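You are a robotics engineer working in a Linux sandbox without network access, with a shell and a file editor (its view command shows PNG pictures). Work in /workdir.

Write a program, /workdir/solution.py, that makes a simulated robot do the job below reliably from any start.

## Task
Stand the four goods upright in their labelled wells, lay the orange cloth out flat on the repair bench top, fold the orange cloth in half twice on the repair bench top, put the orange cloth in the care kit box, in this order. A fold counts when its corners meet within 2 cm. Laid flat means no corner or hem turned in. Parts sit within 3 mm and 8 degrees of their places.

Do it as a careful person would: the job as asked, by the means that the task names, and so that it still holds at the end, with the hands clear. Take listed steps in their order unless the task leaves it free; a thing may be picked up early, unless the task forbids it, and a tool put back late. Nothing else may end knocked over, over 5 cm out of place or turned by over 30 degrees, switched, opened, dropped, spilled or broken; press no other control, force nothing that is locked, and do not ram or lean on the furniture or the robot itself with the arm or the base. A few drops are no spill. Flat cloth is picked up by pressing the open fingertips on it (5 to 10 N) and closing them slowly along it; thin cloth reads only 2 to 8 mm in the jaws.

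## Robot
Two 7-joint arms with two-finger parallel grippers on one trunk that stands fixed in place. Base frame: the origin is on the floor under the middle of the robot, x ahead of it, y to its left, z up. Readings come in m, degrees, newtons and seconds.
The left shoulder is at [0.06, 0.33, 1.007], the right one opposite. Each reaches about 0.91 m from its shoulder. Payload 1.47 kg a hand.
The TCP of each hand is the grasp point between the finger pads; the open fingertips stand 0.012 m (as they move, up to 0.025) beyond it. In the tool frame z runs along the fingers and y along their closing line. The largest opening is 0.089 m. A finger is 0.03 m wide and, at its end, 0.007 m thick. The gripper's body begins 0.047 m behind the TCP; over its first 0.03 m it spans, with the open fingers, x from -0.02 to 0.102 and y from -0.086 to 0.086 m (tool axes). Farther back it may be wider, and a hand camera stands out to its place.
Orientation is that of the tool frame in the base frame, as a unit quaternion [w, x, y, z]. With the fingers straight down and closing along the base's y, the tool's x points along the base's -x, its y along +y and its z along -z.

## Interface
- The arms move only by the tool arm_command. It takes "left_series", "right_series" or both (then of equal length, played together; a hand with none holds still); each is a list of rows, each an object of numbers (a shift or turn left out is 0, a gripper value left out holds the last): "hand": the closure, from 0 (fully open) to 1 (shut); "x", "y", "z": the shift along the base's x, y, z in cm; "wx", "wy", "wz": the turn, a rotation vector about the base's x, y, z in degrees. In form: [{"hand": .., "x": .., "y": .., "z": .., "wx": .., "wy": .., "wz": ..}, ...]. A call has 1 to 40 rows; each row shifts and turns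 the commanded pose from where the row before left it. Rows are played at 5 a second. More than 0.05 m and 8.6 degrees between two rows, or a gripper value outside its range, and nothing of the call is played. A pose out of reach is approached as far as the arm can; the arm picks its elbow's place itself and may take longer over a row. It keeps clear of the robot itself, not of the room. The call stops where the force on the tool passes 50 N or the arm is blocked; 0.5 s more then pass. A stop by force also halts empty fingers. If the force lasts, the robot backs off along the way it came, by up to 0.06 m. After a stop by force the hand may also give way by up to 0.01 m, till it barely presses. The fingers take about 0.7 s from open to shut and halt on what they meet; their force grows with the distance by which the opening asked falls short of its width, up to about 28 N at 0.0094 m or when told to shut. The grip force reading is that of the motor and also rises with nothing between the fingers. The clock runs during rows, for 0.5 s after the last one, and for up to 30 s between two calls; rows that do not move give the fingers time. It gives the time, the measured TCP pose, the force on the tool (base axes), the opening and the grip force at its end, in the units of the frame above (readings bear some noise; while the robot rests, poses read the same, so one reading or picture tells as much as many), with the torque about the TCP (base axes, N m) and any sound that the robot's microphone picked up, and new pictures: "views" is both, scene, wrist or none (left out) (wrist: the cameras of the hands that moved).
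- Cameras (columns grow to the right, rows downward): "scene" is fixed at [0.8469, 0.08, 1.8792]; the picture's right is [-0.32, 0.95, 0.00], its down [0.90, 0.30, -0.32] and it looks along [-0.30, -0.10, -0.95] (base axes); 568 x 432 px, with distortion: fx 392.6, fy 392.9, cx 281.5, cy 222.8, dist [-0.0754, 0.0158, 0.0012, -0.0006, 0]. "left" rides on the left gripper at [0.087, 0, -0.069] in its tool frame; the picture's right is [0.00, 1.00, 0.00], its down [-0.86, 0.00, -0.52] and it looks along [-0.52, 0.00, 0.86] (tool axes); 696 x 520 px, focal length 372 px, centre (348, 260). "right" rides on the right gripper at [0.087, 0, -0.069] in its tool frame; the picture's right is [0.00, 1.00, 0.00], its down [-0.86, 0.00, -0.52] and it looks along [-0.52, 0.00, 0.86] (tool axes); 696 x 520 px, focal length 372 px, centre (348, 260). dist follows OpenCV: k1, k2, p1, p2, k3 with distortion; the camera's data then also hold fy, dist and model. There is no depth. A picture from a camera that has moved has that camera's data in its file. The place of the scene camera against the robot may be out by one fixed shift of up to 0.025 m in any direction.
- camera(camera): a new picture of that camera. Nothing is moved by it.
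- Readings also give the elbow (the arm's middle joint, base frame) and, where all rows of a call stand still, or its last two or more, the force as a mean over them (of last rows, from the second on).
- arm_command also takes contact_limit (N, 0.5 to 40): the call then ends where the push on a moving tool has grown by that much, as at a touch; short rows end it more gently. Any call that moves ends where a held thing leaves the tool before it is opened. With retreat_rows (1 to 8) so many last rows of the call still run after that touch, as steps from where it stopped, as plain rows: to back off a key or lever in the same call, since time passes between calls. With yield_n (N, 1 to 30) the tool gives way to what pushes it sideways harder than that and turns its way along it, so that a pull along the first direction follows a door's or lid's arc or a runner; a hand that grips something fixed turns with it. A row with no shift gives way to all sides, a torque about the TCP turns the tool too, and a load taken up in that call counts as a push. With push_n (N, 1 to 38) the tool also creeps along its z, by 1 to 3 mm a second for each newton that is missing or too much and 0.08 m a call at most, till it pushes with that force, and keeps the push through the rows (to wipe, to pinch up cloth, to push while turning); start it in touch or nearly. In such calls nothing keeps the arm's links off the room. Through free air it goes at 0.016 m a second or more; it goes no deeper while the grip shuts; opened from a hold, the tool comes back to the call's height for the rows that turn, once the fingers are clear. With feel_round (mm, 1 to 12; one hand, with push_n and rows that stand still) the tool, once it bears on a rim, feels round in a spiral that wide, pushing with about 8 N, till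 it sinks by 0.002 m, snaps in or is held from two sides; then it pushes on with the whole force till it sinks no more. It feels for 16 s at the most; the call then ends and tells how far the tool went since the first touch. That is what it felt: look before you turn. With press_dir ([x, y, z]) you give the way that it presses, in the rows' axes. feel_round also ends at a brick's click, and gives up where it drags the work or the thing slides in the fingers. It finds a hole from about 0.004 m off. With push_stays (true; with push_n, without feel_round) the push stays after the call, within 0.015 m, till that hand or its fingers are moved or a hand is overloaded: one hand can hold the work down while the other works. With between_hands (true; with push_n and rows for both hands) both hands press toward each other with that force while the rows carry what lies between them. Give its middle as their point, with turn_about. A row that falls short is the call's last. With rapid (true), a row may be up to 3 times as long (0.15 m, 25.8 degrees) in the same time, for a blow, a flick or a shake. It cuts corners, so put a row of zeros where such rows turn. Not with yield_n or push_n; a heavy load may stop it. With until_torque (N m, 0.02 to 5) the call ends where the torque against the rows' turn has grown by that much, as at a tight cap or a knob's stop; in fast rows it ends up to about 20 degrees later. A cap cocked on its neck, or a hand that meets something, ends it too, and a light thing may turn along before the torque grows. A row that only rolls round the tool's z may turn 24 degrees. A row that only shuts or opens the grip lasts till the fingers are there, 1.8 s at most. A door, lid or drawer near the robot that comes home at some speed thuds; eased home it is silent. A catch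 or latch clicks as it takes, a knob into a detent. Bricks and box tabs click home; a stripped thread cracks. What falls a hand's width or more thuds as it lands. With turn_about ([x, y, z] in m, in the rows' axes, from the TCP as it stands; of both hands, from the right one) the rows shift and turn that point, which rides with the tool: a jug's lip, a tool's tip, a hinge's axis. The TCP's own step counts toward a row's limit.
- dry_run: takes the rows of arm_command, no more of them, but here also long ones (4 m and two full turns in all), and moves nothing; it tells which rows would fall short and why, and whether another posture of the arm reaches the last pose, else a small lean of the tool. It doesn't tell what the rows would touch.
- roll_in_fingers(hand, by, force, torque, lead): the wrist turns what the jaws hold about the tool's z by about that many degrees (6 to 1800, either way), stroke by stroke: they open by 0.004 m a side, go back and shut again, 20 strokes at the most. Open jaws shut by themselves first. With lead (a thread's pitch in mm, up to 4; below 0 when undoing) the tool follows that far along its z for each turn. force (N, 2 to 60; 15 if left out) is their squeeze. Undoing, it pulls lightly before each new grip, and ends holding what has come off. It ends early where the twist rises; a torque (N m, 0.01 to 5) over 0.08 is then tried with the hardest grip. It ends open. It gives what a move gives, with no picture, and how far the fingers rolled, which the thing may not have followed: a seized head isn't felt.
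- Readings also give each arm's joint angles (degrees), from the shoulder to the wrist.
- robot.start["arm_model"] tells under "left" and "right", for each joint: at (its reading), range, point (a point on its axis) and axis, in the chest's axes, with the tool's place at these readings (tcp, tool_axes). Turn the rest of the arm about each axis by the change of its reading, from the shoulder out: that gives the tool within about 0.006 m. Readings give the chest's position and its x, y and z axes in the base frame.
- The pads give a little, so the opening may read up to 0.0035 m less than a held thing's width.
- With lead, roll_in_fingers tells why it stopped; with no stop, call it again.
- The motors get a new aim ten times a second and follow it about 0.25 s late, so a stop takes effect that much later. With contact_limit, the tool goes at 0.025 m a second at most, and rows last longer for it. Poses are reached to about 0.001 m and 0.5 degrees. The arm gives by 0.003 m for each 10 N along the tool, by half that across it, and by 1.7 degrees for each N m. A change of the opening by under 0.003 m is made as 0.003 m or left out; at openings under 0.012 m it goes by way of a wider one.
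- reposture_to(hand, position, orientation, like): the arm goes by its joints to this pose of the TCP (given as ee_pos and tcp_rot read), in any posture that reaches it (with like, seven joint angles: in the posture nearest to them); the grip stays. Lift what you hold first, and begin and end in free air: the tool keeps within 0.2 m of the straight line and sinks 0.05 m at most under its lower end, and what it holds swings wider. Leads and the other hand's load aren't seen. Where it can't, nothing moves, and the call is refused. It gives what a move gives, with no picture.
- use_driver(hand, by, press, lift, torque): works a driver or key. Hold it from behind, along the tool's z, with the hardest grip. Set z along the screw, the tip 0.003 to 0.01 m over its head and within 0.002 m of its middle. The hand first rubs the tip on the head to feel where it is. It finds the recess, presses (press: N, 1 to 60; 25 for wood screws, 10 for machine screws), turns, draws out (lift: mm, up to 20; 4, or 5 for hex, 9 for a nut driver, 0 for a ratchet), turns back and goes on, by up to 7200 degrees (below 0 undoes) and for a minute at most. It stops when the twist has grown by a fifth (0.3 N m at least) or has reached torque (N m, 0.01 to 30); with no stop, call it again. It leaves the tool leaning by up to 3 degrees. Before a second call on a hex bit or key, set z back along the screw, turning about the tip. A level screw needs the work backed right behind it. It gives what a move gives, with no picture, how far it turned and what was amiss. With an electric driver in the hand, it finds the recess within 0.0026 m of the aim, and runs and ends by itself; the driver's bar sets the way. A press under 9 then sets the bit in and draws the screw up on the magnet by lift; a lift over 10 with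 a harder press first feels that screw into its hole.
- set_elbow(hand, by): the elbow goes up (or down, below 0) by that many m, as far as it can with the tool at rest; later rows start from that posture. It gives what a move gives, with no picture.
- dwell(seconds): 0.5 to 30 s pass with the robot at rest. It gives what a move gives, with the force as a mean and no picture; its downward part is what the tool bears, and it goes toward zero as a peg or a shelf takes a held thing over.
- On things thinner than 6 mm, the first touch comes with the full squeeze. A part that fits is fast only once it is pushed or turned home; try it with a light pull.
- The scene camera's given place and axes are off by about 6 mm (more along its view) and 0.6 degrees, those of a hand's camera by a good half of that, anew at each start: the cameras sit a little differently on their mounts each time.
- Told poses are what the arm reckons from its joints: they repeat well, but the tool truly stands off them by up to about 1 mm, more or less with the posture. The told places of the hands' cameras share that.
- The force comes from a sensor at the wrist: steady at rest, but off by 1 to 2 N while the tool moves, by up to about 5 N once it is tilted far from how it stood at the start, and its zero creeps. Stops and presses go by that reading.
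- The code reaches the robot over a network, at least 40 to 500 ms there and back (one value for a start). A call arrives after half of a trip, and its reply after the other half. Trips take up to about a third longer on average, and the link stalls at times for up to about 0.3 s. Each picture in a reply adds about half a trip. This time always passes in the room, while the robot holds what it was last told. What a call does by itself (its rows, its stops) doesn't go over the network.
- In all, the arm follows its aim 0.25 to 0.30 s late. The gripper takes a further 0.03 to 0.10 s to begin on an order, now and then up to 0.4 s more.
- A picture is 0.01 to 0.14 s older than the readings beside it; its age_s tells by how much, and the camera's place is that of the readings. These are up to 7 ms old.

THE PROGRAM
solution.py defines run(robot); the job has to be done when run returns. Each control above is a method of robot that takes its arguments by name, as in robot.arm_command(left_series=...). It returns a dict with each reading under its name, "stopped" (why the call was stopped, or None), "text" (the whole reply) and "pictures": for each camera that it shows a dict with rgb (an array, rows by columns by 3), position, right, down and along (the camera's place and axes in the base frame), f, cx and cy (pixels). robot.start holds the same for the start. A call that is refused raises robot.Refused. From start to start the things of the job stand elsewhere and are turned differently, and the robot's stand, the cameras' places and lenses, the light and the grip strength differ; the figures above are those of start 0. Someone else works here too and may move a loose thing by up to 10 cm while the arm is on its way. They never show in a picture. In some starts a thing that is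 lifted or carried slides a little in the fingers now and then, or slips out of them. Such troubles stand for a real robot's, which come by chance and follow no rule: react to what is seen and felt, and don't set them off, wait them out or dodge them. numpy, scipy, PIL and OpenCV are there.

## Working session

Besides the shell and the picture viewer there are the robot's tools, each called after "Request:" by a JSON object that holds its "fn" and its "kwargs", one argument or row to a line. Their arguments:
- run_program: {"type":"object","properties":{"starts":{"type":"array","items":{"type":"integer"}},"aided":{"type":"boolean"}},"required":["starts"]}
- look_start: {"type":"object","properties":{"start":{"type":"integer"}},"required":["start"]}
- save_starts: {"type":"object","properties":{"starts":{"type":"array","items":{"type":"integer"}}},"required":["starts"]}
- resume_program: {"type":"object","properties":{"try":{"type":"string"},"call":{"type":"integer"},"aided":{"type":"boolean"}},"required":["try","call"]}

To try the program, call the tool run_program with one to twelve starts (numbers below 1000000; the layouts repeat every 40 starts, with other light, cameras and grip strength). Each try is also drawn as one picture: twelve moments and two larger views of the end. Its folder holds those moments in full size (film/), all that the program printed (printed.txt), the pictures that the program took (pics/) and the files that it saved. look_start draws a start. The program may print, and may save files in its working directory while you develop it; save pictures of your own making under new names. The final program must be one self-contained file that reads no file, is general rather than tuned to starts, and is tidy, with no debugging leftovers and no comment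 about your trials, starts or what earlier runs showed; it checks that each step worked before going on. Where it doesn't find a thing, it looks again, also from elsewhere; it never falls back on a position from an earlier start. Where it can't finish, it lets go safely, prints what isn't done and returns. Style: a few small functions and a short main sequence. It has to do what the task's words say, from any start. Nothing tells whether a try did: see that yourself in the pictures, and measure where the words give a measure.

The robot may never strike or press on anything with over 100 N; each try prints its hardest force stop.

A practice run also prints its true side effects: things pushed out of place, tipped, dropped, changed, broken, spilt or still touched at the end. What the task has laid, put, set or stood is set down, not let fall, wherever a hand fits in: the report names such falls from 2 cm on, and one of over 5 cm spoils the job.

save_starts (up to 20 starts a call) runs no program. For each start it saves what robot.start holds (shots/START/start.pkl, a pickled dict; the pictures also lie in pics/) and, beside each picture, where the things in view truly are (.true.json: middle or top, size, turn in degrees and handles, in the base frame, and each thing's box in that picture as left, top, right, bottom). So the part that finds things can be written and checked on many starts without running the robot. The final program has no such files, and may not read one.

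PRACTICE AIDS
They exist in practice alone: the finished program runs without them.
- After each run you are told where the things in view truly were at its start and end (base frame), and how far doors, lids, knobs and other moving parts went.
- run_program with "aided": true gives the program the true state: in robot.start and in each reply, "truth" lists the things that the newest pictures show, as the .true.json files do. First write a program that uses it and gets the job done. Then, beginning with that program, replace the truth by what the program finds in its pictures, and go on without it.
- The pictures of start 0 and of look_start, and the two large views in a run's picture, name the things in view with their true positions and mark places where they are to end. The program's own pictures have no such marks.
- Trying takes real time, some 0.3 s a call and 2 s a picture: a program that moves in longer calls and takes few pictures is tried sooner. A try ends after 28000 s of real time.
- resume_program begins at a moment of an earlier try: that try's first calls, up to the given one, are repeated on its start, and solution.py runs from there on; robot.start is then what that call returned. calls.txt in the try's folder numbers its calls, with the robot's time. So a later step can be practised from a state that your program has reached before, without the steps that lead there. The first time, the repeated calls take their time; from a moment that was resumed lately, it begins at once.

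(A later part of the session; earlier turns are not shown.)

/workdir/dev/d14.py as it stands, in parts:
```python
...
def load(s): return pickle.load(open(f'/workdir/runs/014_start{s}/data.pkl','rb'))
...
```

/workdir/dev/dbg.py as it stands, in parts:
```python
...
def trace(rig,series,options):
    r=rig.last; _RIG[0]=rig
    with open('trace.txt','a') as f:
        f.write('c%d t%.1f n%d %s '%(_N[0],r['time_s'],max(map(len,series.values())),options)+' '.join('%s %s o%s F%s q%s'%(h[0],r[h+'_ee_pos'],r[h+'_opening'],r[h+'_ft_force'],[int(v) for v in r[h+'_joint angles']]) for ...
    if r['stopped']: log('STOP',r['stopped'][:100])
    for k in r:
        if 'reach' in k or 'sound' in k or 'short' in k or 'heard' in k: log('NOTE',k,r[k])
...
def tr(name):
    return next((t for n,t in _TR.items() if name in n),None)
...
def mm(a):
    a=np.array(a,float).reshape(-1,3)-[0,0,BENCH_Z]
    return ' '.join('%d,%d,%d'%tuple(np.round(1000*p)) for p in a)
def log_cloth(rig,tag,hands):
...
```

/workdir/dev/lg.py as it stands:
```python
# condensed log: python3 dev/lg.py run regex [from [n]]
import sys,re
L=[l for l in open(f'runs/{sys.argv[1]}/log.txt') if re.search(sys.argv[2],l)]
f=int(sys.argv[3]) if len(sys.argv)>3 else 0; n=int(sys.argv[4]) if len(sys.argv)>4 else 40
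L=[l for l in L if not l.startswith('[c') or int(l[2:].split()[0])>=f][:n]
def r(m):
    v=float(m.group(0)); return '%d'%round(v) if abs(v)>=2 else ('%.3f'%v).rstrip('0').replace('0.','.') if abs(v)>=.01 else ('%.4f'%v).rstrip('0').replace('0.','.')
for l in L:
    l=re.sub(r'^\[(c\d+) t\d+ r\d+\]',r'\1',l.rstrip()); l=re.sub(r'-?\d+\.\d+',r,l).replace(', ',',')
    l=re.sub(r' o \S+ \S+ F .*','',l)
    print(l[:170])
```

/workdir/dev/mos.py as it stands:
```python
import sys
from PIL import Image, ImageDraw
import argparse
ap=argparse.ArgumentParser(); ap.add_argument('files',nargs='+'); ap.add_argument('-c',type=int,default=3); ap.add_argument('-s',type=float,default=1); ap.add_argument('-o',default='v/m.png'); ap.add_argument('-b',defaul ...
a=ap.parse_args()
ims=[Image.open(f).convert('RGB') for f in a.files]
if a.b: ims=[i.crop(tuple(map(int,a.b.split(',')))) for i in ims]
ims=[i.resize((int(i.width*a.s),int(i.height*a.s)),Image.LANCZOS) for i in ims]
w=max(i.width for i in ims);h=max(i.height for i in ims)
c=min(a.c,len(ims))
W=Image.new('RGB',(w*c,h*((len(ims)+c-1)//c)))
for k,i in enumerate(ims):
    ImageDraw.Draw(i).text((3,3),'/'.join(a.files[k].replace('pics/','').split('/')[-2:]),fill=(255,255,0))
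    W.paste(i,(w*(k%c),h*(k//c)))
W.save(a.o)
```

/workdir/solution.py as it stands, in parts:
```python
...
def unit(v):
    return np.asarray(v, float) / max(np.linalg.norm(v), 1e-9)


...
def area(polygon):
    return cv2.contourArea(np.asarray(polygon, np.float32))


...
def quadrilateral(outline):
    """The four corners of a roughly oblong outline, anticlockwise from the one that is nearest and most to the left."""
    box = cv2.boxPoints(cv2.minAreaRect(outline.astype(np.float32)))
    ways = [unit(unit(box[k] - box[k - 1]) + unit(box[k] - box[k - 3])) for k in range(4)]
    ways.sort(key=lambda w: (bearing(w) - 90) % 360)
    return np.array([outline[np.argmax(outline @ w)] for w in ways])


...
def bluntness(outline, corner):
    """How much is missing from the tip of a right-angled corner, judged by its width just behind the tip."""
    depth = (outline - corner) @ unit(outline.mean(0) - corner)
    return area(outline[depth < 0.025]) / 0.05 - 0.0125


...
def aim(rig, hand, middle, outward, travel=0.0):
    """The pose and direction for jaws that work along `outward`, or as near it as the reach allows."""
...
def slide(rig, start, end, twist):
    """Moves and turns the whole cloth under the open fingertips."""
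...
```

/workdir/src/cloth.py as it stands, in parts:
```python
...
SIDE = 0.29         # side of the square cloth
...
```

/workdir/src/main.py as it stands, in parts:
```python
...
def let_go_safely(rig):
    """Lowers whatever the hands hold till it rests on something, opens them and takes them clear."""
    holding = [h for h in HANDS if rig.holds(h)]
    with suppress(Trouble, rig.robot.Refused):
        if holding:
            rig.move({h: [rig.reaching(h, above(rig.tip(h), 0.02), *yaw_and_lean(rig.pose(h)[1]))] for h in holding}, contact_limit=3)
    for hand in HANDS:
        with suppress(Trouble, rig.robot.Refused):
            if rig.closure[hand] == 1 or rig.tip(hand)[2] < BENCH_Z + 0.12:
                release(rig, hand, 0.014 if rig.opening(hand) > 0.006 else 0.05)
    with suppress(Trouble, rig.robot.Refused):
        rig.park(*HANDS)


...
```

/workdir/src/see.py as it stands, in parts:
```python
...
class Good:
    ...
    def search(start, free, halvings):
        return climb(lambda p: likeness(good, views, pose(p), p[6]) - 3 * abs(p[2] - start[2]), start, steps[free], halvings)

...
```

View /workdir/v/m.png

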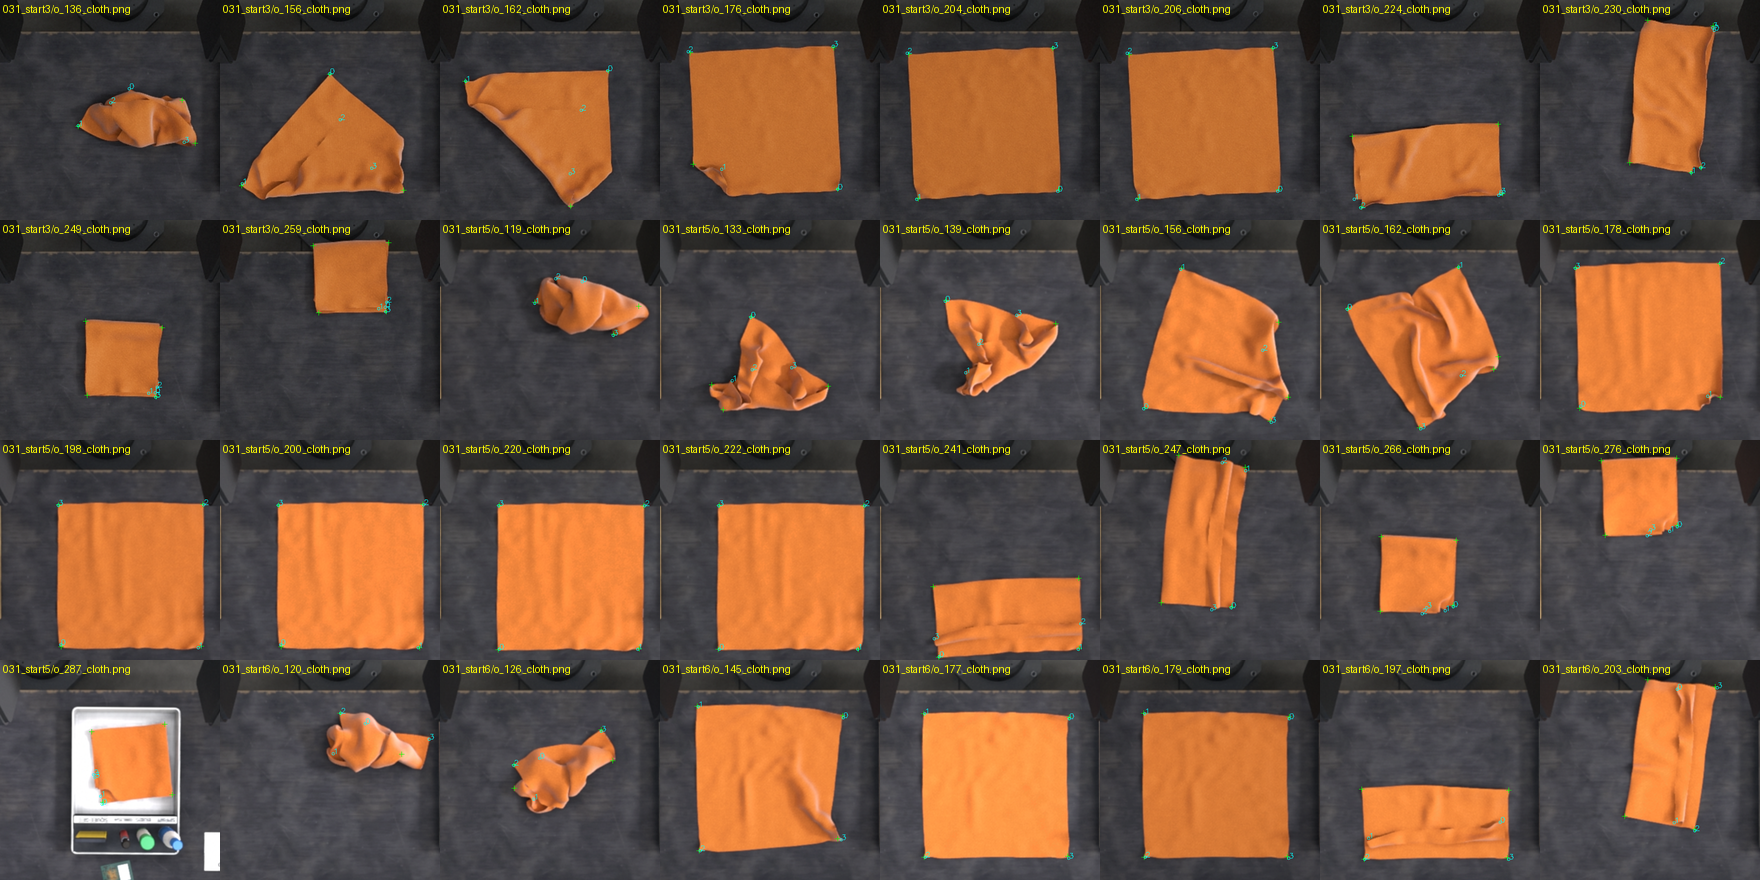

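```bash
cd /workdir && cat > dev/tr.py <<'EOF'
# condensed trace: python3 dev/tr.py run from to
import sys,re,numpy as np
a,b=int(sys.argv[2]),int(sys.argv[3]); q=len(sys.argv)>4
for l in open(f'runs/{sys.argv[1]}/trace.txt'):
    c=int(l.split()[0][1:])
    if not a<=c<=b: continue
    n=l.split()[2]; opt=re.search(r'\{.*?\}',l).group(0).replace("'",'').replace('contact_limit','cl').strip('{}').replace(' ','')
    s=f'c{c} {n} {opt}'
    for m in re.finditer(r'([lr]) (\[.*?\]) o(\S+) F(\[.*?\]) q(\[.*?\])',l):
        p=np.array(eval(m.group(2)))-[0,0,.76]; F=eval(m.group(4))
        s+=' %s %d,%d,%d o%.1f F%.0f,%.0f,%.0f'%(m.group(1),*np.round(1000*p),1000*float(m.group(3)),*F)+(' q'+m.group(5).replace(' ','') if q else '')
    m=re.search(r'\[\[.*\]\]',l)
    if m: s+=' | '+' '.join('%d,%d,%d'%tuple(np.round(1000*(np.array(p)-[0,0,.76]))) for p in eval(m.group(0)))
    print(s)
EOF
python3 dev/tr.py 031_start1 231 251; echo; python3 dev/tr.py 031_start1 266 292; echo; python3 dev/tr.py 031_start7 207 216;
```

```text
c232 n10  r 600,-371,325 o88.9 F-0,0,-0 | 793,87,17 511,94,12 510,-191,4 785,-172,16
c233 n23  l 755,60,50 o12.5 F-0,0,0 | 793,87,17 511,94,12 510,-191,4 785,-172,16
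c234 n2 cl:8 l 753,61,29 o12.5 F-0,0,0 | 793,87,17 511,94,12 510,-191,4 785,-172,17
c235 n12 push_n:5 l 782,85,18 o86.3 F-1,-0,3 | 798,89,15 513,96,12 510,-191,4 785,-172,17
c236 n5  l 781,85,82 o85.5 F-0,0,0 | 798,89,15 513,96,12 510,-191,4 785,-172,17
c237 n16  l 555,55,47 o11.7 F-0,0,0 | 798,89,15 513,96,12 510,-191,4 785,-172,17
c238 n2 cl:8 l 556,55,27 o11.7 F-0,0,-0 | 798,89,15 512,96,12 510,-191,4 785,-172,17
c239 n12 push_n:5 l 529,82,13 o86.1 F0,0,1 | 759,116,15 481,141,1 462,-147,4 740,-150,14
c240 n5  l 529,82,85 o85.3 F-0,-0,-0 | 735,122,15 491,142,78 443,-115,-2 720,-142,13
c241 n11  l 600,288,324 o85.5 F-0,0,-0 | 675,127,15 520,168,5 440,-49,-36 688,-126,12
c242 n23  r 757,-145,49 o12.0 F0,0,-0 | 675,127,15 520,168,5 440,-49,-36 688,-126,12
c243 n2 cl:8 r 756,-146,29 o12.0 F-0,0,-0 | 675,127,15 520,168,5 440,-49,-36 688,-126,12
c244 n12 push_n:5 r 784,-169,17 o86.8 F-0,1,3 | 675,127,15 520,168,5 440,-49,-36 688,-126,12
c245 n5  r 784,-171,83 o86.1 F-0,0,-0 | 675,127,15 520,168,5 440,-49,-36 688,-126,12
c246 n16  r 557,-144,47 o11.7 F-0,1,-0 | 675,127,15 520,168,5 440,-49,-36 688,-126,12
c247 n2 cl:8 r 556,-144,26 o11.7 F-0,0,0 | 675,127,15 520,168,5 440,-49,-36 688,-126,12
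c248 n12 push_n:5 r 531,-170,15 o86.1 F0,1,2 | 675,127,15 520,168,5 440,-49,-36 688,-126,12
c249 n5  r 530,-170,85 o85.5 F-0,0,-0 | 675,127,15 520,168,5 440,-49,-36 688,-126,12
c250 n10  r 608,-41,372 o88.4 F-0,0,-0 | 675,127,15 520,168,5 440,-49,-36 688,-126,12

c267 n10  r 601,-372,324 o88.9 F-0,0,-0 | 780,94,19 509,85,1 520,-206,4 778,-158,11
c268 n23  l 754,57,50 o12.0 F-0,0,0 | 780,94,19 509,85,1 520,-206,4 778,-158,11
c269 n2 cl:8 l 753,58,29 o12.0 F-0,0,0 | 783,95,18 509,85,1 520,-206,4 779,-159,10
c270 n12 push_n:5 l 780,82,18 o86.3 F-1,-0,3 | 792,96,12 509,85,1 519,-206,4 779,-159,10
c271 n5  l 779,82,82 o86.1 F-0,0,0 | 792,96,12 509,85,1 519,-206,4 779,-159,10
c272 n16  l 557,45,46 o11.7 F0,0,0 | 792,96,12 509,85,1 519,-206,4 779,-159,10
c273 n2 cl:8 l 556,43,27 o11.7 F-0,0,-0 | 792,96,12 508,84,1 519,-206,4 779,-159,10
c274 n12 push_n:5 l 529,69,16 o86.3 F0,-0,2 | 792,96,12 509,85,1 520,-206,4 779,-159,10
c275 n5  l 529,69,85 o86.1 F-0,0,-0 | 792,96,12 508,86,1 520,-206,4 779,-159,10
c276 n11  l 600,289,325 o86.1 F-0,0,0 | 792,96,12 508,86,1 520,-206,4 779,-159,10
c277 n22  r 732,-119,48 o12.5 F-0,0,0 | 792,96,12 508,86,1 520,-206,4 779,-159,10
c278 n2 cl:8 r 732,-118,28 o12.5 F-0,0,0 | 792,96,12 508,86,1 520,-206,4 779,-159,10
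c279 n12 push_n:5 r 760,-143,17 o84.8 F-1,0,4 | 799,90,12 513,81,1 528,-212,3 791,-172,1
c280 n5  r 760,-143,83 o87.1 F-0,0,-0 | 808,80,12 521,73,1 533,-220,4 793,-177,61
c281 n4  r 763,-151,48 o12.5 F-0,0,-0 | 808,80,12 521,73,1 533,-220,4 802,-186,5
c282 n2 cl:8 r 764,-151,30 o12.5 F-0,0,0 | 808,80,12 521,73,1 533,-220,4 802,-186,4
c283 n12 push_n:5 r 794,-174,14 o86.3 F-0,0,2 | 846,42,11 560,34,1 576,-259,3 848,-229,1
c284 n5  r 793,-174,83 o85.5 F-0,1,-0 | 860,15,13 572,22,1 610,-270,3 823,-225,39
c285 n16  r 566,-156,47 o11.7 F-0,0,0 | 861,18,11 572,22,1 608,-271,3 818,-231,1
c286 n2 cl:8 r 566,-158,27 o11.7 F-0,0,0 | 861,18,11 572,22,1 608,-271,3 818,-231,1
c287 n12 push_n:5 r 541,-186,15 o86.3 F-0,0,0 | 861,18,11 572,22,1 608,-271,3 818,-231,1
c288 n5  r 541,-186,85 o86.3 F-0,0,-0 | 861,18,11 572,22,1 608,-271,3 818,-231,1
c289 n10  r 608,-41,371 o86.3 F-0,0,-0 | 861,18,11 572,22,1 608,-271,3 818,-231,1
c291 n4  r 608,-108,372 o86.3 F-0,0,-0 | 861,18,11 572,22,1 608,-271,3 818,-231,1

c208 n17  l 753,122,45 o54.3 F-1,0,-0 r 624,-61,43 o53.7 F-1,-0,-0 | 765,128,13 654,-84,12 761,-253,1 606,-61,2
c209 n2 cl:8 l 753,122,25 o54.3 F-1,-0,0 r 625,-61,24 o53.7 F-1,-0,-0 | 766,127,12 651,-83,11 761,-253,1 604,-60,3
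c210 n8 push_n:7 l 763,107,26 o19.7 F-1,1,6 r 646,-60,25 o22.4 F-5,-1,9 | 775,110,13 652,-80,11 760,-252,1 637,-60,3
c211 n3  r 646,-60,25 o40.5 F-1,-0,2 | 775,110,13 663,-82,9 760,-252,1 629,-65,1
c212 n6  r 645,-61,119 o40.5 F-1,-0,-0 | 775,110,13 655,-80,10 760,-252,1 622,-62,1
c213 n4  r 638,-61,43 o54.3 F-1,-0,0 | 775,110,13 655,-80,10 760,-252,1 622,-62,1
c214 n2 cl:8 r 637,-60,24 o54.3 F-1,-0,-0 | 775,110,13 655,-80,10 760,-252,1 622,-62,1
c215 n8 push_n:7 r 665,-59,26 o2.7 F-2,-0,8 | 775,110,14 666,-79,16 760,-252,1 665,-70,3
c216 n19  l 597,52,328 o22.4 F-1,-0,-0 r 598,-136,328 o2.7 F-1,-0,-0 | 606,-38,105 586,-151,314 558,-247,91 591,-140,304
```

```bash
cd /workdir && grep -h NOTE runs/031_start*/log.txt | cut -c1-260 | head -30; grep -n "^def " dev/cloth_v2.py dev/xlib.py | cut -c1-110; python3 -c "import mujoco" ; which gcc g++ cc; python3 -c "import numba"; python3 -c "import torch"
```

```text
[c212 t564 r1374] NOTE left hand out of reach, approached as far as the arm can row 7 (row 7: the arm is stretched; short by 0.005 m and 0.0 degrees)
[c173 t437 r887] NOTE left hand out of reach, approached as far as the arm can row 5 (row 5: the arm is stretched; short by 0.005 m and 0.0 degrees)
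[c173 t437 r887] NOTE right hand out of reach, approached as far as the arm can row 5 (row 5: the arm is stretched; short by 0.001 m and 0.0 degrees)
[c177 t445 r920] NOTE left hand out of reach, approached as far as the arm can row 2 (row 2: the arm is stretched; short by 0.01 m and 0.0 degrees)
[c178 t446 r927] NOTE left hand out of reach, approached as far as the arm can row 3 (row 3: the arm is stretched; short by 0.004 m and 0.0 degrees)
[c178 t446 r927] NOTE right hand out of reach, approached as far as the arm can row 3 (row 3: the arm is stretched; short by 0.003 m and 0.0 degrees)
[c220 t521 r1191] NOTE left hand out of reach, approached as far as the arm can row 10 (row 10: the arm is stretched; short by 0.006 m and 1.0 degrees)
[c266 t672 r1513] NOTE left hand out of reach, approached as far as the arm can row 2 (row 2: joint 6 at its end (1 is at the shoulder); short by 0.009 m and 0.0 degrees)
[c268 t675 r1530] NOTE left hand out of reach, approached as far as the arm can row 6 (row 6: joint 6 at its end (1 is at the shoulder); short by 0.007 m and 1.0 degrees)
[c269 t677 r1534] NOTE left hand out of reach, approached as far as the arm can row 4 (row 4: joint 6 at its end (1 is at the shoulder); short by 0.027 m and 6.0 degrees)
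[c177 t471 r1069] NOTE left hand out of reach, approached as far as the arm can row 23 (row 23: the arm is stretched; short by 0.007 m and 1.0 degrees)
[c183 t487 r1109] NOTE left hand out of reach, approached as far as the arm can row 7 (row 7: joint 4 at its end (1 is at the shoulder); short by 0.004 m and 0.0 degrees)
[c185 t491 r1115] NOTE left hand out of reach, approached as far as the arm can row 1 (row 1: joint 4 at its end (1 is at the shoulder); short by 0.01 m and 0.0 degrees)
[c188 t496 r1121] NOTE left hand out of reach, approached as far as the arm can row 1 (row 1: joint 4 at its end (1 is at the shoulder); short by 0.007 m and 1.0 degrees)
[c189 t497 r1123] NOTE left hand out of reach, approached as far as the arm can row 1 (row 1: joint 4 at its end (1 is at the shoulder); short by 0.006 m and 1.0 degrees)
[c199 t518 r1169] NOTE left hand out of reach, approached as far as the arm can row 1 (row 1: joint 4 at its end (1 is at the shoulder); short by 0.006 m and 1.0 degrees)
[c202 t524 r1179] NOTE left hand out of reach, approached as far as the arm can row 1 (row 1: joint 4 at its end (1 is at the shoulder); short by 0.006 m and 1.0 degrees)
[c210 t476 r1260] NOTE left hand out of reach, approached as far as the arm can row 6 (row 6: the arm is stretched; short by 0.004 m and 0.0 degrees)
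dev/cloth_v2.py:3:def look_for_stand(rig, bench):
dev/cloth_v2.py:18:def move_stand(rig, start, end):
dev/cloth_v2.py:32:def move_stand_aside(rig, bench):
dev/cloth_v2.py:43:def put_stand_back(rig, bench):
dev/cloth_v2.py:56:def look_at_cloth(rig, bench):
dev/cloth_v2.py:72:def resampled(outline):
dev/cloth_v2.py:81:def straight_run(outline, start, way):
dev/cloth_v2.py:105:def corners_of(outline):
dev/cloth_v2.py:112:def quadrilateral(outline):
dev/cloth_v2.py:120:def sides(quad):
dev/cloth_v2.py:124:def has_shape(outline, folds):
dev/cloth_v2.py:137:def fingertip_pose(rig, hand, spot, height, yaw):
dev/cloth_v2.py:148:def pinch(rig, grips, inset=INSET, sweep=0.0):
dev/cloth_v2.py:165:def take_cloth(rig, grips, inset=INSET, sweep=0.0):
dev/cloth_v2.py:173:def let_go(rig, hands, rise=0.1, width=0.05):
dev/cloth_v2.py:180:def is_free(bench, point):
dev/cloth_v2.py:184:def corner_grip(rig, hand, corner, twist=0.0):
dev/cloth_v2.py:194:def choose_pair(rig, bench, outline):
dev/cloth_v2.py:213:def both(rig, middle, gap, height, yaws):
dev/cloth_v2.py:217:def through(stages):
dev/cloth_v2.py:221:def pull_taut(rig, middle, height, gap, yaws):
dev/cloth_v2.py:236:def spread(rig, bench, grips, yaws):
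dev/cloth_v2.py:250:def drag_out(rig, bench, outline):
dev/cloth_v2.py:261:def lay_flat(rig, bench, outline):
dev/cloth_v2.py:270:def swing_over(rig, ends):
dev/cloth_v2.py:283:def fold_once(rig, bench, outline):
dev/cloth_v2.py:294:def fold_again(rig, bench, outline):
dev/cloth_v2.py:305:def pack(rig, bench, outline):
dev/cloth_v2.py:322:def is_packed(bench, outline):
dev/cloth_v2.py:327:def fold_and_pack_cloth(rig, bench):
dev/xlib.py:1:def shot(rig,bench,tag):
dev/xlib.py:9:def rect(outline):
dev/xlib.py:12:def near_yaw(rig,hand,spot,yaw,liked=35):
dev/xlib.py:15:def shove_box(rig,y,by=0.09):
dev/xlib.py:20:def touch_down(rig,spots,opening,tilt={}):
dev/xlib.py:29:def jaw_rows(widths,drift=(0,0),lead=3,tail=1):
dev/xlib.py:35:def iron(rig,strokes,push=5,tilt=2.0):
dev/xlib.py:40:def pleat(rig,spots,opening=0.04,push=6):
dev/xlib.py:44:def unpleat(rig,hands,opening=0.06,push=4):
dev/xlib.py:48:def run(robot):
dev/xlib.py:55:def edge_pinch(rig,grips,depth=0.035,opening=0.05,push=6):
dev/xlib.py:59:def arch(rig,ends,top=0.095):
dev/xlib.py:68:def slide(rig,hand,start,yaw,end,twist,opening=0.07,push=5):
dev/xlib.py:75:def flat_grip(rig,hand,y,lean=45):which: no gcc in (/usr/local/sbin:/usr/local/bin:/usr/sbin:/usr/bin:/sbin:/bin)
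which: no g++ in (/usr/local/sbin:/usr/local/bin:/usr/sbin:/usr/bin:/sbin:/bin)
which: no cc in (/usr/local/sbin:/usr/local/bin:/usr/sbin:/usr/bin:/sbin:/bin)
Traceback (most recent call last):
  File "<string>", line 1, in <module>
    import numba
ModuleNotFoundError: No module named 'numba'
Traceback (most recent call last):
  File "<string>", line 1, in <module>
    import torch
ModuleNotFoundError: No module named 'torch'
```

```bash
cd /workdir && sed -n 208,212p runs/031_start7/calls.txt | cut -c1-400; python3 dev/tr.py 031_start0 209 216 q; python3 dev/tr.py 031_start2 214 220 q; python3 dev/tr.py 031_start4 181 185 q
```

```text
208 472.3 s arm_command
209 473.8 s arm_command
210 475.6 s arm_command
211 477.4 s arm_command
212 479.3 s arm_command
c210 n21  l 764,33,47 o53.7 F-0,0,0 q[24,65,2,45,-14,57,44] r 791,-123,48 o54.3 F-0,-1,2 q[12,66,2,43,9,59,131] | 812,-116,1 773,23,8 780,-167,24 565,-116,11
c211 n2 cl:8 l 764,33,28 o53.7 F-0,0,1 q[24,67,2,45,-14,55,44] r 791,-123,27 o54.3 F-1,-1,3 q[12,67,2,44,9,57,131] | 822,-110,8 772,23,8 793,-149,22 565,-115,11
c212 n8 push_n:7 l 770,13,30 o12.3 F-1,2,6 q[26,78,2,24,-13,64,44] r 770,-109,30 o10.8 F0,-1,6 q[13,60,2,57,10,51,132] | 799,-97,13 790,14,10 783,-136,28 566,-115,11
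c213 n15  l 600,13,328 o12.3 F0,-1,0 q[14,29,19,60,0,85,10] r 598,-102,329 o10.3 F-1,-0,0 q[17,18,1,74,11,83,142] | 643,-36,68 610,1,307 622,-2,109 538,65,1
c214 n2  l 600,12,335 o12.3 F1,-0,-0 q[14,29,19,59,0,85,10] r 600,-103,334 o10.3 F-1,-1,1 q[17,19,1,72,11,84,142] | 637,-45,76 610,0,314 619,-9,116 545,48,1
c215 n2  l 600,23,334 o12.3 F-0,-1,0 q[13,28,19,61,1,86,9] r 600,-114,335 o10.3 F-1,-0,1 q[16,18,0,73,11,84,141] | 640,-32,75 610,11,313 621,3,115 547,52,1
c216 n2  l 600,34,335 o12.3 F0,-1,-0 q[12,26,18,63,2,84,8] r 601,-123,334 o10.3 F-1,-0,1 q[15,17,0,75,11,83,140] | 640,-17,75 610,21,314 623,17,116 549,59,1
c214 n24  l 601,189,325 o86.0 F-0,-0,1 q[9,17,6,75,-2,87,16] | 785,-246,1 772,-35,10 505,-23,1 531,-206,1
c215 n14  r 698,-95,47 o12.1 F0,0,0 q[14,52,8,66,-5,61,22] | 785,-246,1 772,-35,10 505,-23,1 531,-206,1
c216 n2 cl:8 r 698,-95,27 o12.1 F0,0,0 q[14,53,8,67,-5,59,22] | 785,-246,1 772,-35,10 505,-23,1 531,-206,1
c217 n12 push_n:5 r 698,-58,15 o86.4 F-0,0,2 q[18,58,8,60,-6,60,24] | 785,-246,1 773,-36,10 506,-23,1 531,-206,1
c218 n5  r 698,-57,85 o86.4 F0,0,0 q[18,53,8,57,-5,68,24] | 785,-246,1 773,-36,10 506,-23,1 531,-206,1
c219 n14  r 600,-472,324 o86.4 F0,1,0 q[-13,17,-1,76,0,86,-15] | 785,-246,1 773,-36,10 506,-23,1 531,-206,1
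c220 n11  l 696,-47,62 o12.4 F0,-0,0 q[30,75,6,21,-9,79,33] | 785,-246,1 773,-36,10 506,-23,1 531,-206,1
c181 n4  l 704,38,47 o12.1 F0,1,0 q[25,88,8,-1,-10,93,19] | 518,-103,1 782,-78,22 801,57,1 549,179,5
c182 n2 cl:8 l 704,37,28 o12.1 F-0,1,2 q[25,90,8,-1,-10,91,20] | 518,-103,1 782,-78,22 801,57,1 549,179,5
c183 n12 push_n:5 l 708,53,26 o45.2 F-0,-0,5 q[24,91,8,-3,-10,92,18] | 518,-103,1 782,-78,22 801,57,1 549,179,5
c184 n4  l 707,54,83 o44.8 F-0,0,-0 q[24,86,8,-3,-9,96,18] | 518,-103,1 783,-78,22 801,57,1 549,179,5
c185 n4  l 707,54,83 o11.5 F-0,0,0 q[24,86,8,-3,-9,96,18] | 518,-103,1 783,-78,22 801,57,1 549,179,5
```

```bash
cd /workdir
ls runs | grep 026; python3 dev/lg.py 026_start32 . 0 40 | cut -c1-160;  python3 dev/mos.py runs/026_start32/o_*.png -c 5 -s 0.7
```

```text
026_start32
c2 start true 489,187,7 499,-96,19 780,-99,9 779,182,19 open .98 top .779
c5 slid 454,194,-18 456,-88,20 738,-90,10 737,187,19 | tips 527,49,-5 o .071
c5 [1.4,-.7,5] [.08,-.04,-.02]
c8 slid true 455,194,-19 456,-87,20 738,-90,10 737,187,19 open .96 top .78
c8 [[.467,.196],[.444,-.095],[.738,-.093],[.738,.191]] [.295,.29]
c11 flat 468,192,5 455,-80,26 734,-89,9 730,193,20 | tips 467,174,5 473,-73,8 o .0028 .0016
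c11 [[-7,-1.3,-1.1],[-.4,.,.1]] [[40,31,-28,163,-20,-62,122],[37,28,.3,156,9,-53,110]]
c12 landed 718,189,18 718,-83,44 736,-88,8 735,199,11 | tips 719,172,20 714,-75,18 o .0016 .0016
c16 untwist right [5,13,.2,81,-.2,86,6]
c18 fold true 716,193,23 701,-80,24 737,-88,5 733,198,15 open .48 top .785
c18 [[.604,.206],[.595,-.097],[.735,-.089],[.734,.2]]
c21 slid 452,97,23 728,79,23 736,115,5 446,116,13 | tips 587,50,-4 o .07
c21 [1.2,-.3,5] [.01,.02,-.04]
c24 slid true 452,98,21 727,79,23 735,116,5 445,117,4 open .48 top .785
c24 [[.441,.119],[.433,-.0078],[.735,-.026],[.735,.114]] [.29,.303]
c27 flat 454,96,26 722,74,24 732,110,5 456,114,23 | tips 471,95,9 471,15,8 o .0032 .0032
c27 [[-1.5,-1.,3],[-2,.6,3]] [[27,28,5,159,6,-56,107],[-90,-41,134,147,-4,-41,149]]
c28 NOTE right hand out of reach,approached as far as the arm can row 5 (row 5: joint 3 at its end (1 is at the shoulder); short by .019 m and 4 degrees)
c28 n run
    try: experiment(rig,bench)
         ~~~~~~~~~~^^^^^^^^^^^
  File "solution.py",line 1330,in experiment
    q=fold(rig,bench,np.roll(q,1,0),.145)
  File "solution.py",line 1321,in fold
    rig.move({h:[edgewise(rig,h,above(t+p*(e-t),z),l) for p,z,l in ((.1,.04,30),(.4,.09,10),(.6,.09,0),(.92,.04,-10),(1,.018,-10))] for h,t,e in zip(HANDS,tips,
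    ~~~~~~~~^^^^^^^^^^^^^^^^^^^^^^^^^^^^^^^^^^^^^^^^^^^^^^^^^^^^^^^^^^^^^^^^^^^^^^^^^^^^^^^^^^^^^^^^^^^^^^^^^^^^^^^^^^^^^^^^^^^^^^^^^^^^^^^^^^^^^^^^^^^^^^^^^^^^
  File "solution.py",line 252,in move
    raise Trouble('a pose is out of reach')
<run_path>.Trouble: a pose is out of reach
```

View /workdir/v/m.png

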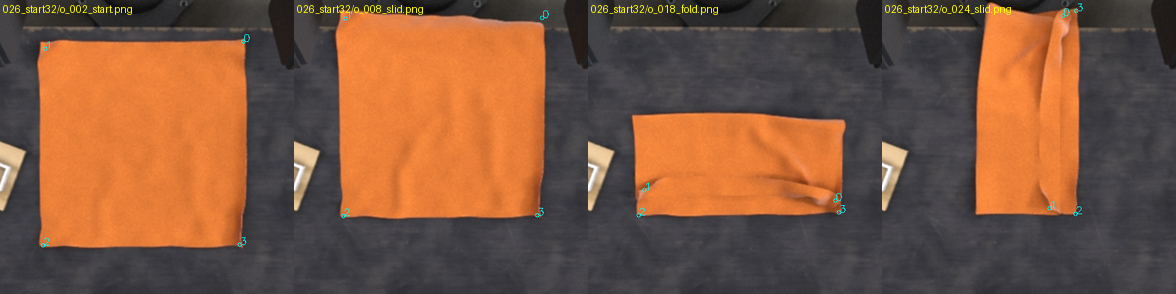

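```bash
cd /workdir && ls runs/031_start3/film/ && python3 -c "
import cv2
a=cv2.imread('runs/031_start3/film.png'); print(a.shape)
h=a.shape[0]; cv2.imwrite('v/m.png',a[int(h*0.52):])"; python3 dev/tr.py 031_start3 259 269 q
```

```text
00_0s.png
01_28s.png
02_72s.png
03_99s.png
04_125s.png
05_161s.png
06_234s.png
07_291s.png
08_364s.png
09_452s.png
10_630s.png
11_708s.png
(1000, 1280, 3)
c260 n10  r 600,-373,324 o88.8 F1,0,1 q[8,13,-16,81,3,85,-7] | 584,67,10 587,54,2 574,70,1 593,68,1
c261 n18  l 454,0,9 o80.0 F1,0,-0 q[98,36,-54,137,-24,-2,171] | 584,67,10 587,54,2 574,70,1 593,68,1
c262 n7  l 493,-1,41 o80.0 F0,0,0 q[94,33,-53,133,-11,1,153] | 585,67,9 587,54,2 575,71,1 594,68,1
c263 n8  l 455,-1,26 o10.8 F0,0,0 q[103,35,-56,138,-9,0,156] | 579,67,13 587,54,2 575,70,1 591,68,1
c264 n36  l 608,351,49 o10.0 F1,-0,-0 q[-11,82,-35,28,-109,-94,148] | 685,244,21 667,217,6 679,225,5 677,216,7
c265 n3  l 608,351,49 o20.0 F0,-0,0 q[-11,82,-35,28,-109,-94,148] | 685,243,21 667,217,6 679,225,5 677,216,7
c266 n7  l 608,354,53 o20.0 F0,0,0 q[-11,80,-34,32,-110,-94,147] | 685,243,21 667,217,6 679,225,5 677,216,7
c267 n2  l 608,354,53 o34.0 F0,0,0 q[-11,80,-34,31,-110,-94,147] | 685,243,21 667,217,6 679,225,5 677,215,7
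c268 n7  l 606,353,143 o34.0 F0,0,0 q[-16,73,-7,24,-135,-95,159] | 685,243,21 666,217,6 679,225,5 677,215,7
c269 n9  l 602,338,198 o34.0 F0,0,0 q[-12,62,-4,29,-146,-94,166] | 685,243,21 666,217,6 679,225,5 677,215,7
```

View /workdir/v/m.png

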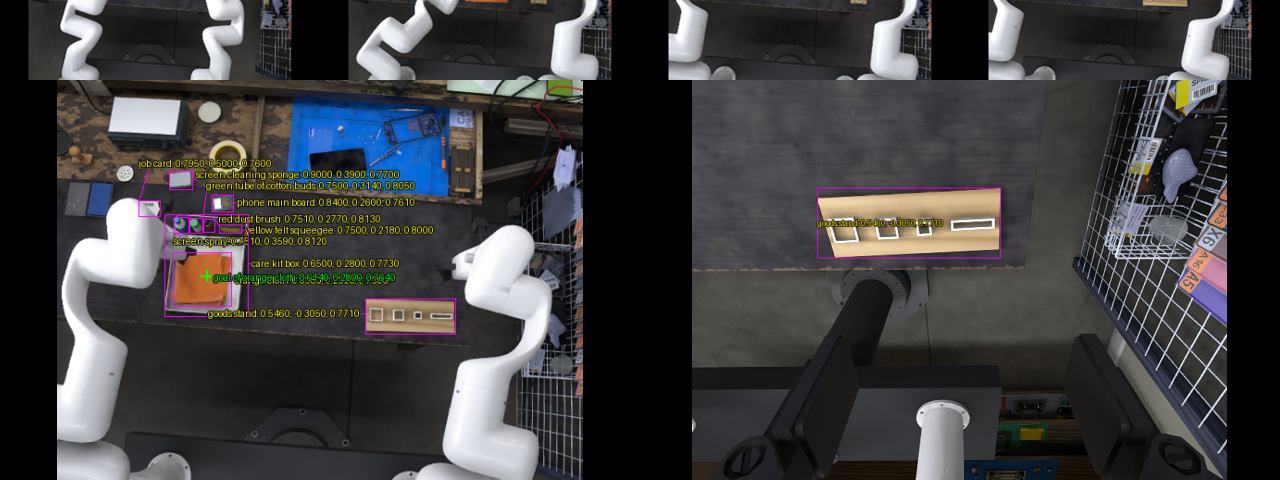

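```bash
cd /workdir
cat > dev/e4.py <<'EOF'
import sys,glob,pickle,os
os.chdir('/workdir'); exec(open('solution.py').read()); log=lambda *a:None
for f in sorted(glob.glob('runs/03*/o_*.pkl')+glob.glob('runs/02*/o_*.pkl')+glob.glob('runs/01[89]*/o_*.pkl')):
    d=pickle.load(open(f,'rb')); o=d['outline']; t=d['truth']
    if o is None or not t or t['lies_open']<0.94: continue
    q=quadrilateral(o); C=np.array(t['own_corners'])
    s=''
    for c in q:
        k=np.argmin(np.linalg.norm(C[:,:2]-c,axis=1))
        s+=' b%d i%d z%d |'%(round(1000*bluntness(o,c)),1000*(C[k,:2]-c)@unit(o.mean(0)-c),round(1000*(C[k,2]-.76)))
    print(f[5:8],f.split('start')[1][:-4],'%.2f %.3f'%(t['lies_open'],area(o)/SIDE**2),s)
EOF
python3 dev/e4.py | awk 'NR%2==0' | tail -22
```

```text
018 32/o_042 0.97 0.997  b2 i2 z10 | b18 i34 z10 | b2 i1 z9 | b1 i1 z19 |
018 32/o_070 0.96 1.004  b12 i6 z1 | b6 i7 z13 | b26 i8 z1 | b6 i-3 z6 |
018 67/o_075 0.95 0.996  b0 i0 z5 | b1 i4 z22 | b1 i0 z1 | b9 i4 z1 |
019 32/o_013 0.96 1.017  b0 i2 z6 | b8 i19 z22 | b3 i0 z4 | b0 i8 z26 |
020 32/o_016 0.98 1.032  b1 i3 z7 | b3 i11 z19 | b2 i2 z9 | b0 i3 z19 |
022 32/o_013 0.96 1.017  b0 i1 z7 | b2 i8 z20 | b2 i2 z6 | b0 i1 z11 |
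026 32/o_002 0.98 1.033  b1 i3 z7 | b3 i11 z19 | b1 i3 z9 | b0 i3 z19 |
027 32/o_002 0.98 1.031  b0 i3 z7 | b3 i11 z19 | b2 i2 z9 | b1 i2 z19 |
031 1/o_266 0.94 0.987  b2 i-1 z1 | b1 i-2 z4 | b19 i11 z11 | b7 i8 z19 |
031 3/o_204 0.98 1.017  b3 i-1 z1 | b2 i-3 z1 | b4 i-2 z1 | b5 i0 z1 |
031 5/o_178 0.96 1.008  b3 i-1 z1 | b3 i0 z1 | b7 i4 z13 | b10 i20 z14 |
031 5/o_200 0.97 1.014  b2 i0 z1 | b3 i0 z1 | b7 i2 z13 | b8 i1 z12 |
031 5/o_222 0.97 1.018  b2 i-1 z1 | b3 i0 z1 | b2 i1 z12 | b7 i1 z9 |
031 6/o_179 0.96 1.001  b1 i2 z12 | b2 i1 z5 | b0 i1 z11 | b4 i-4 z1 |
```

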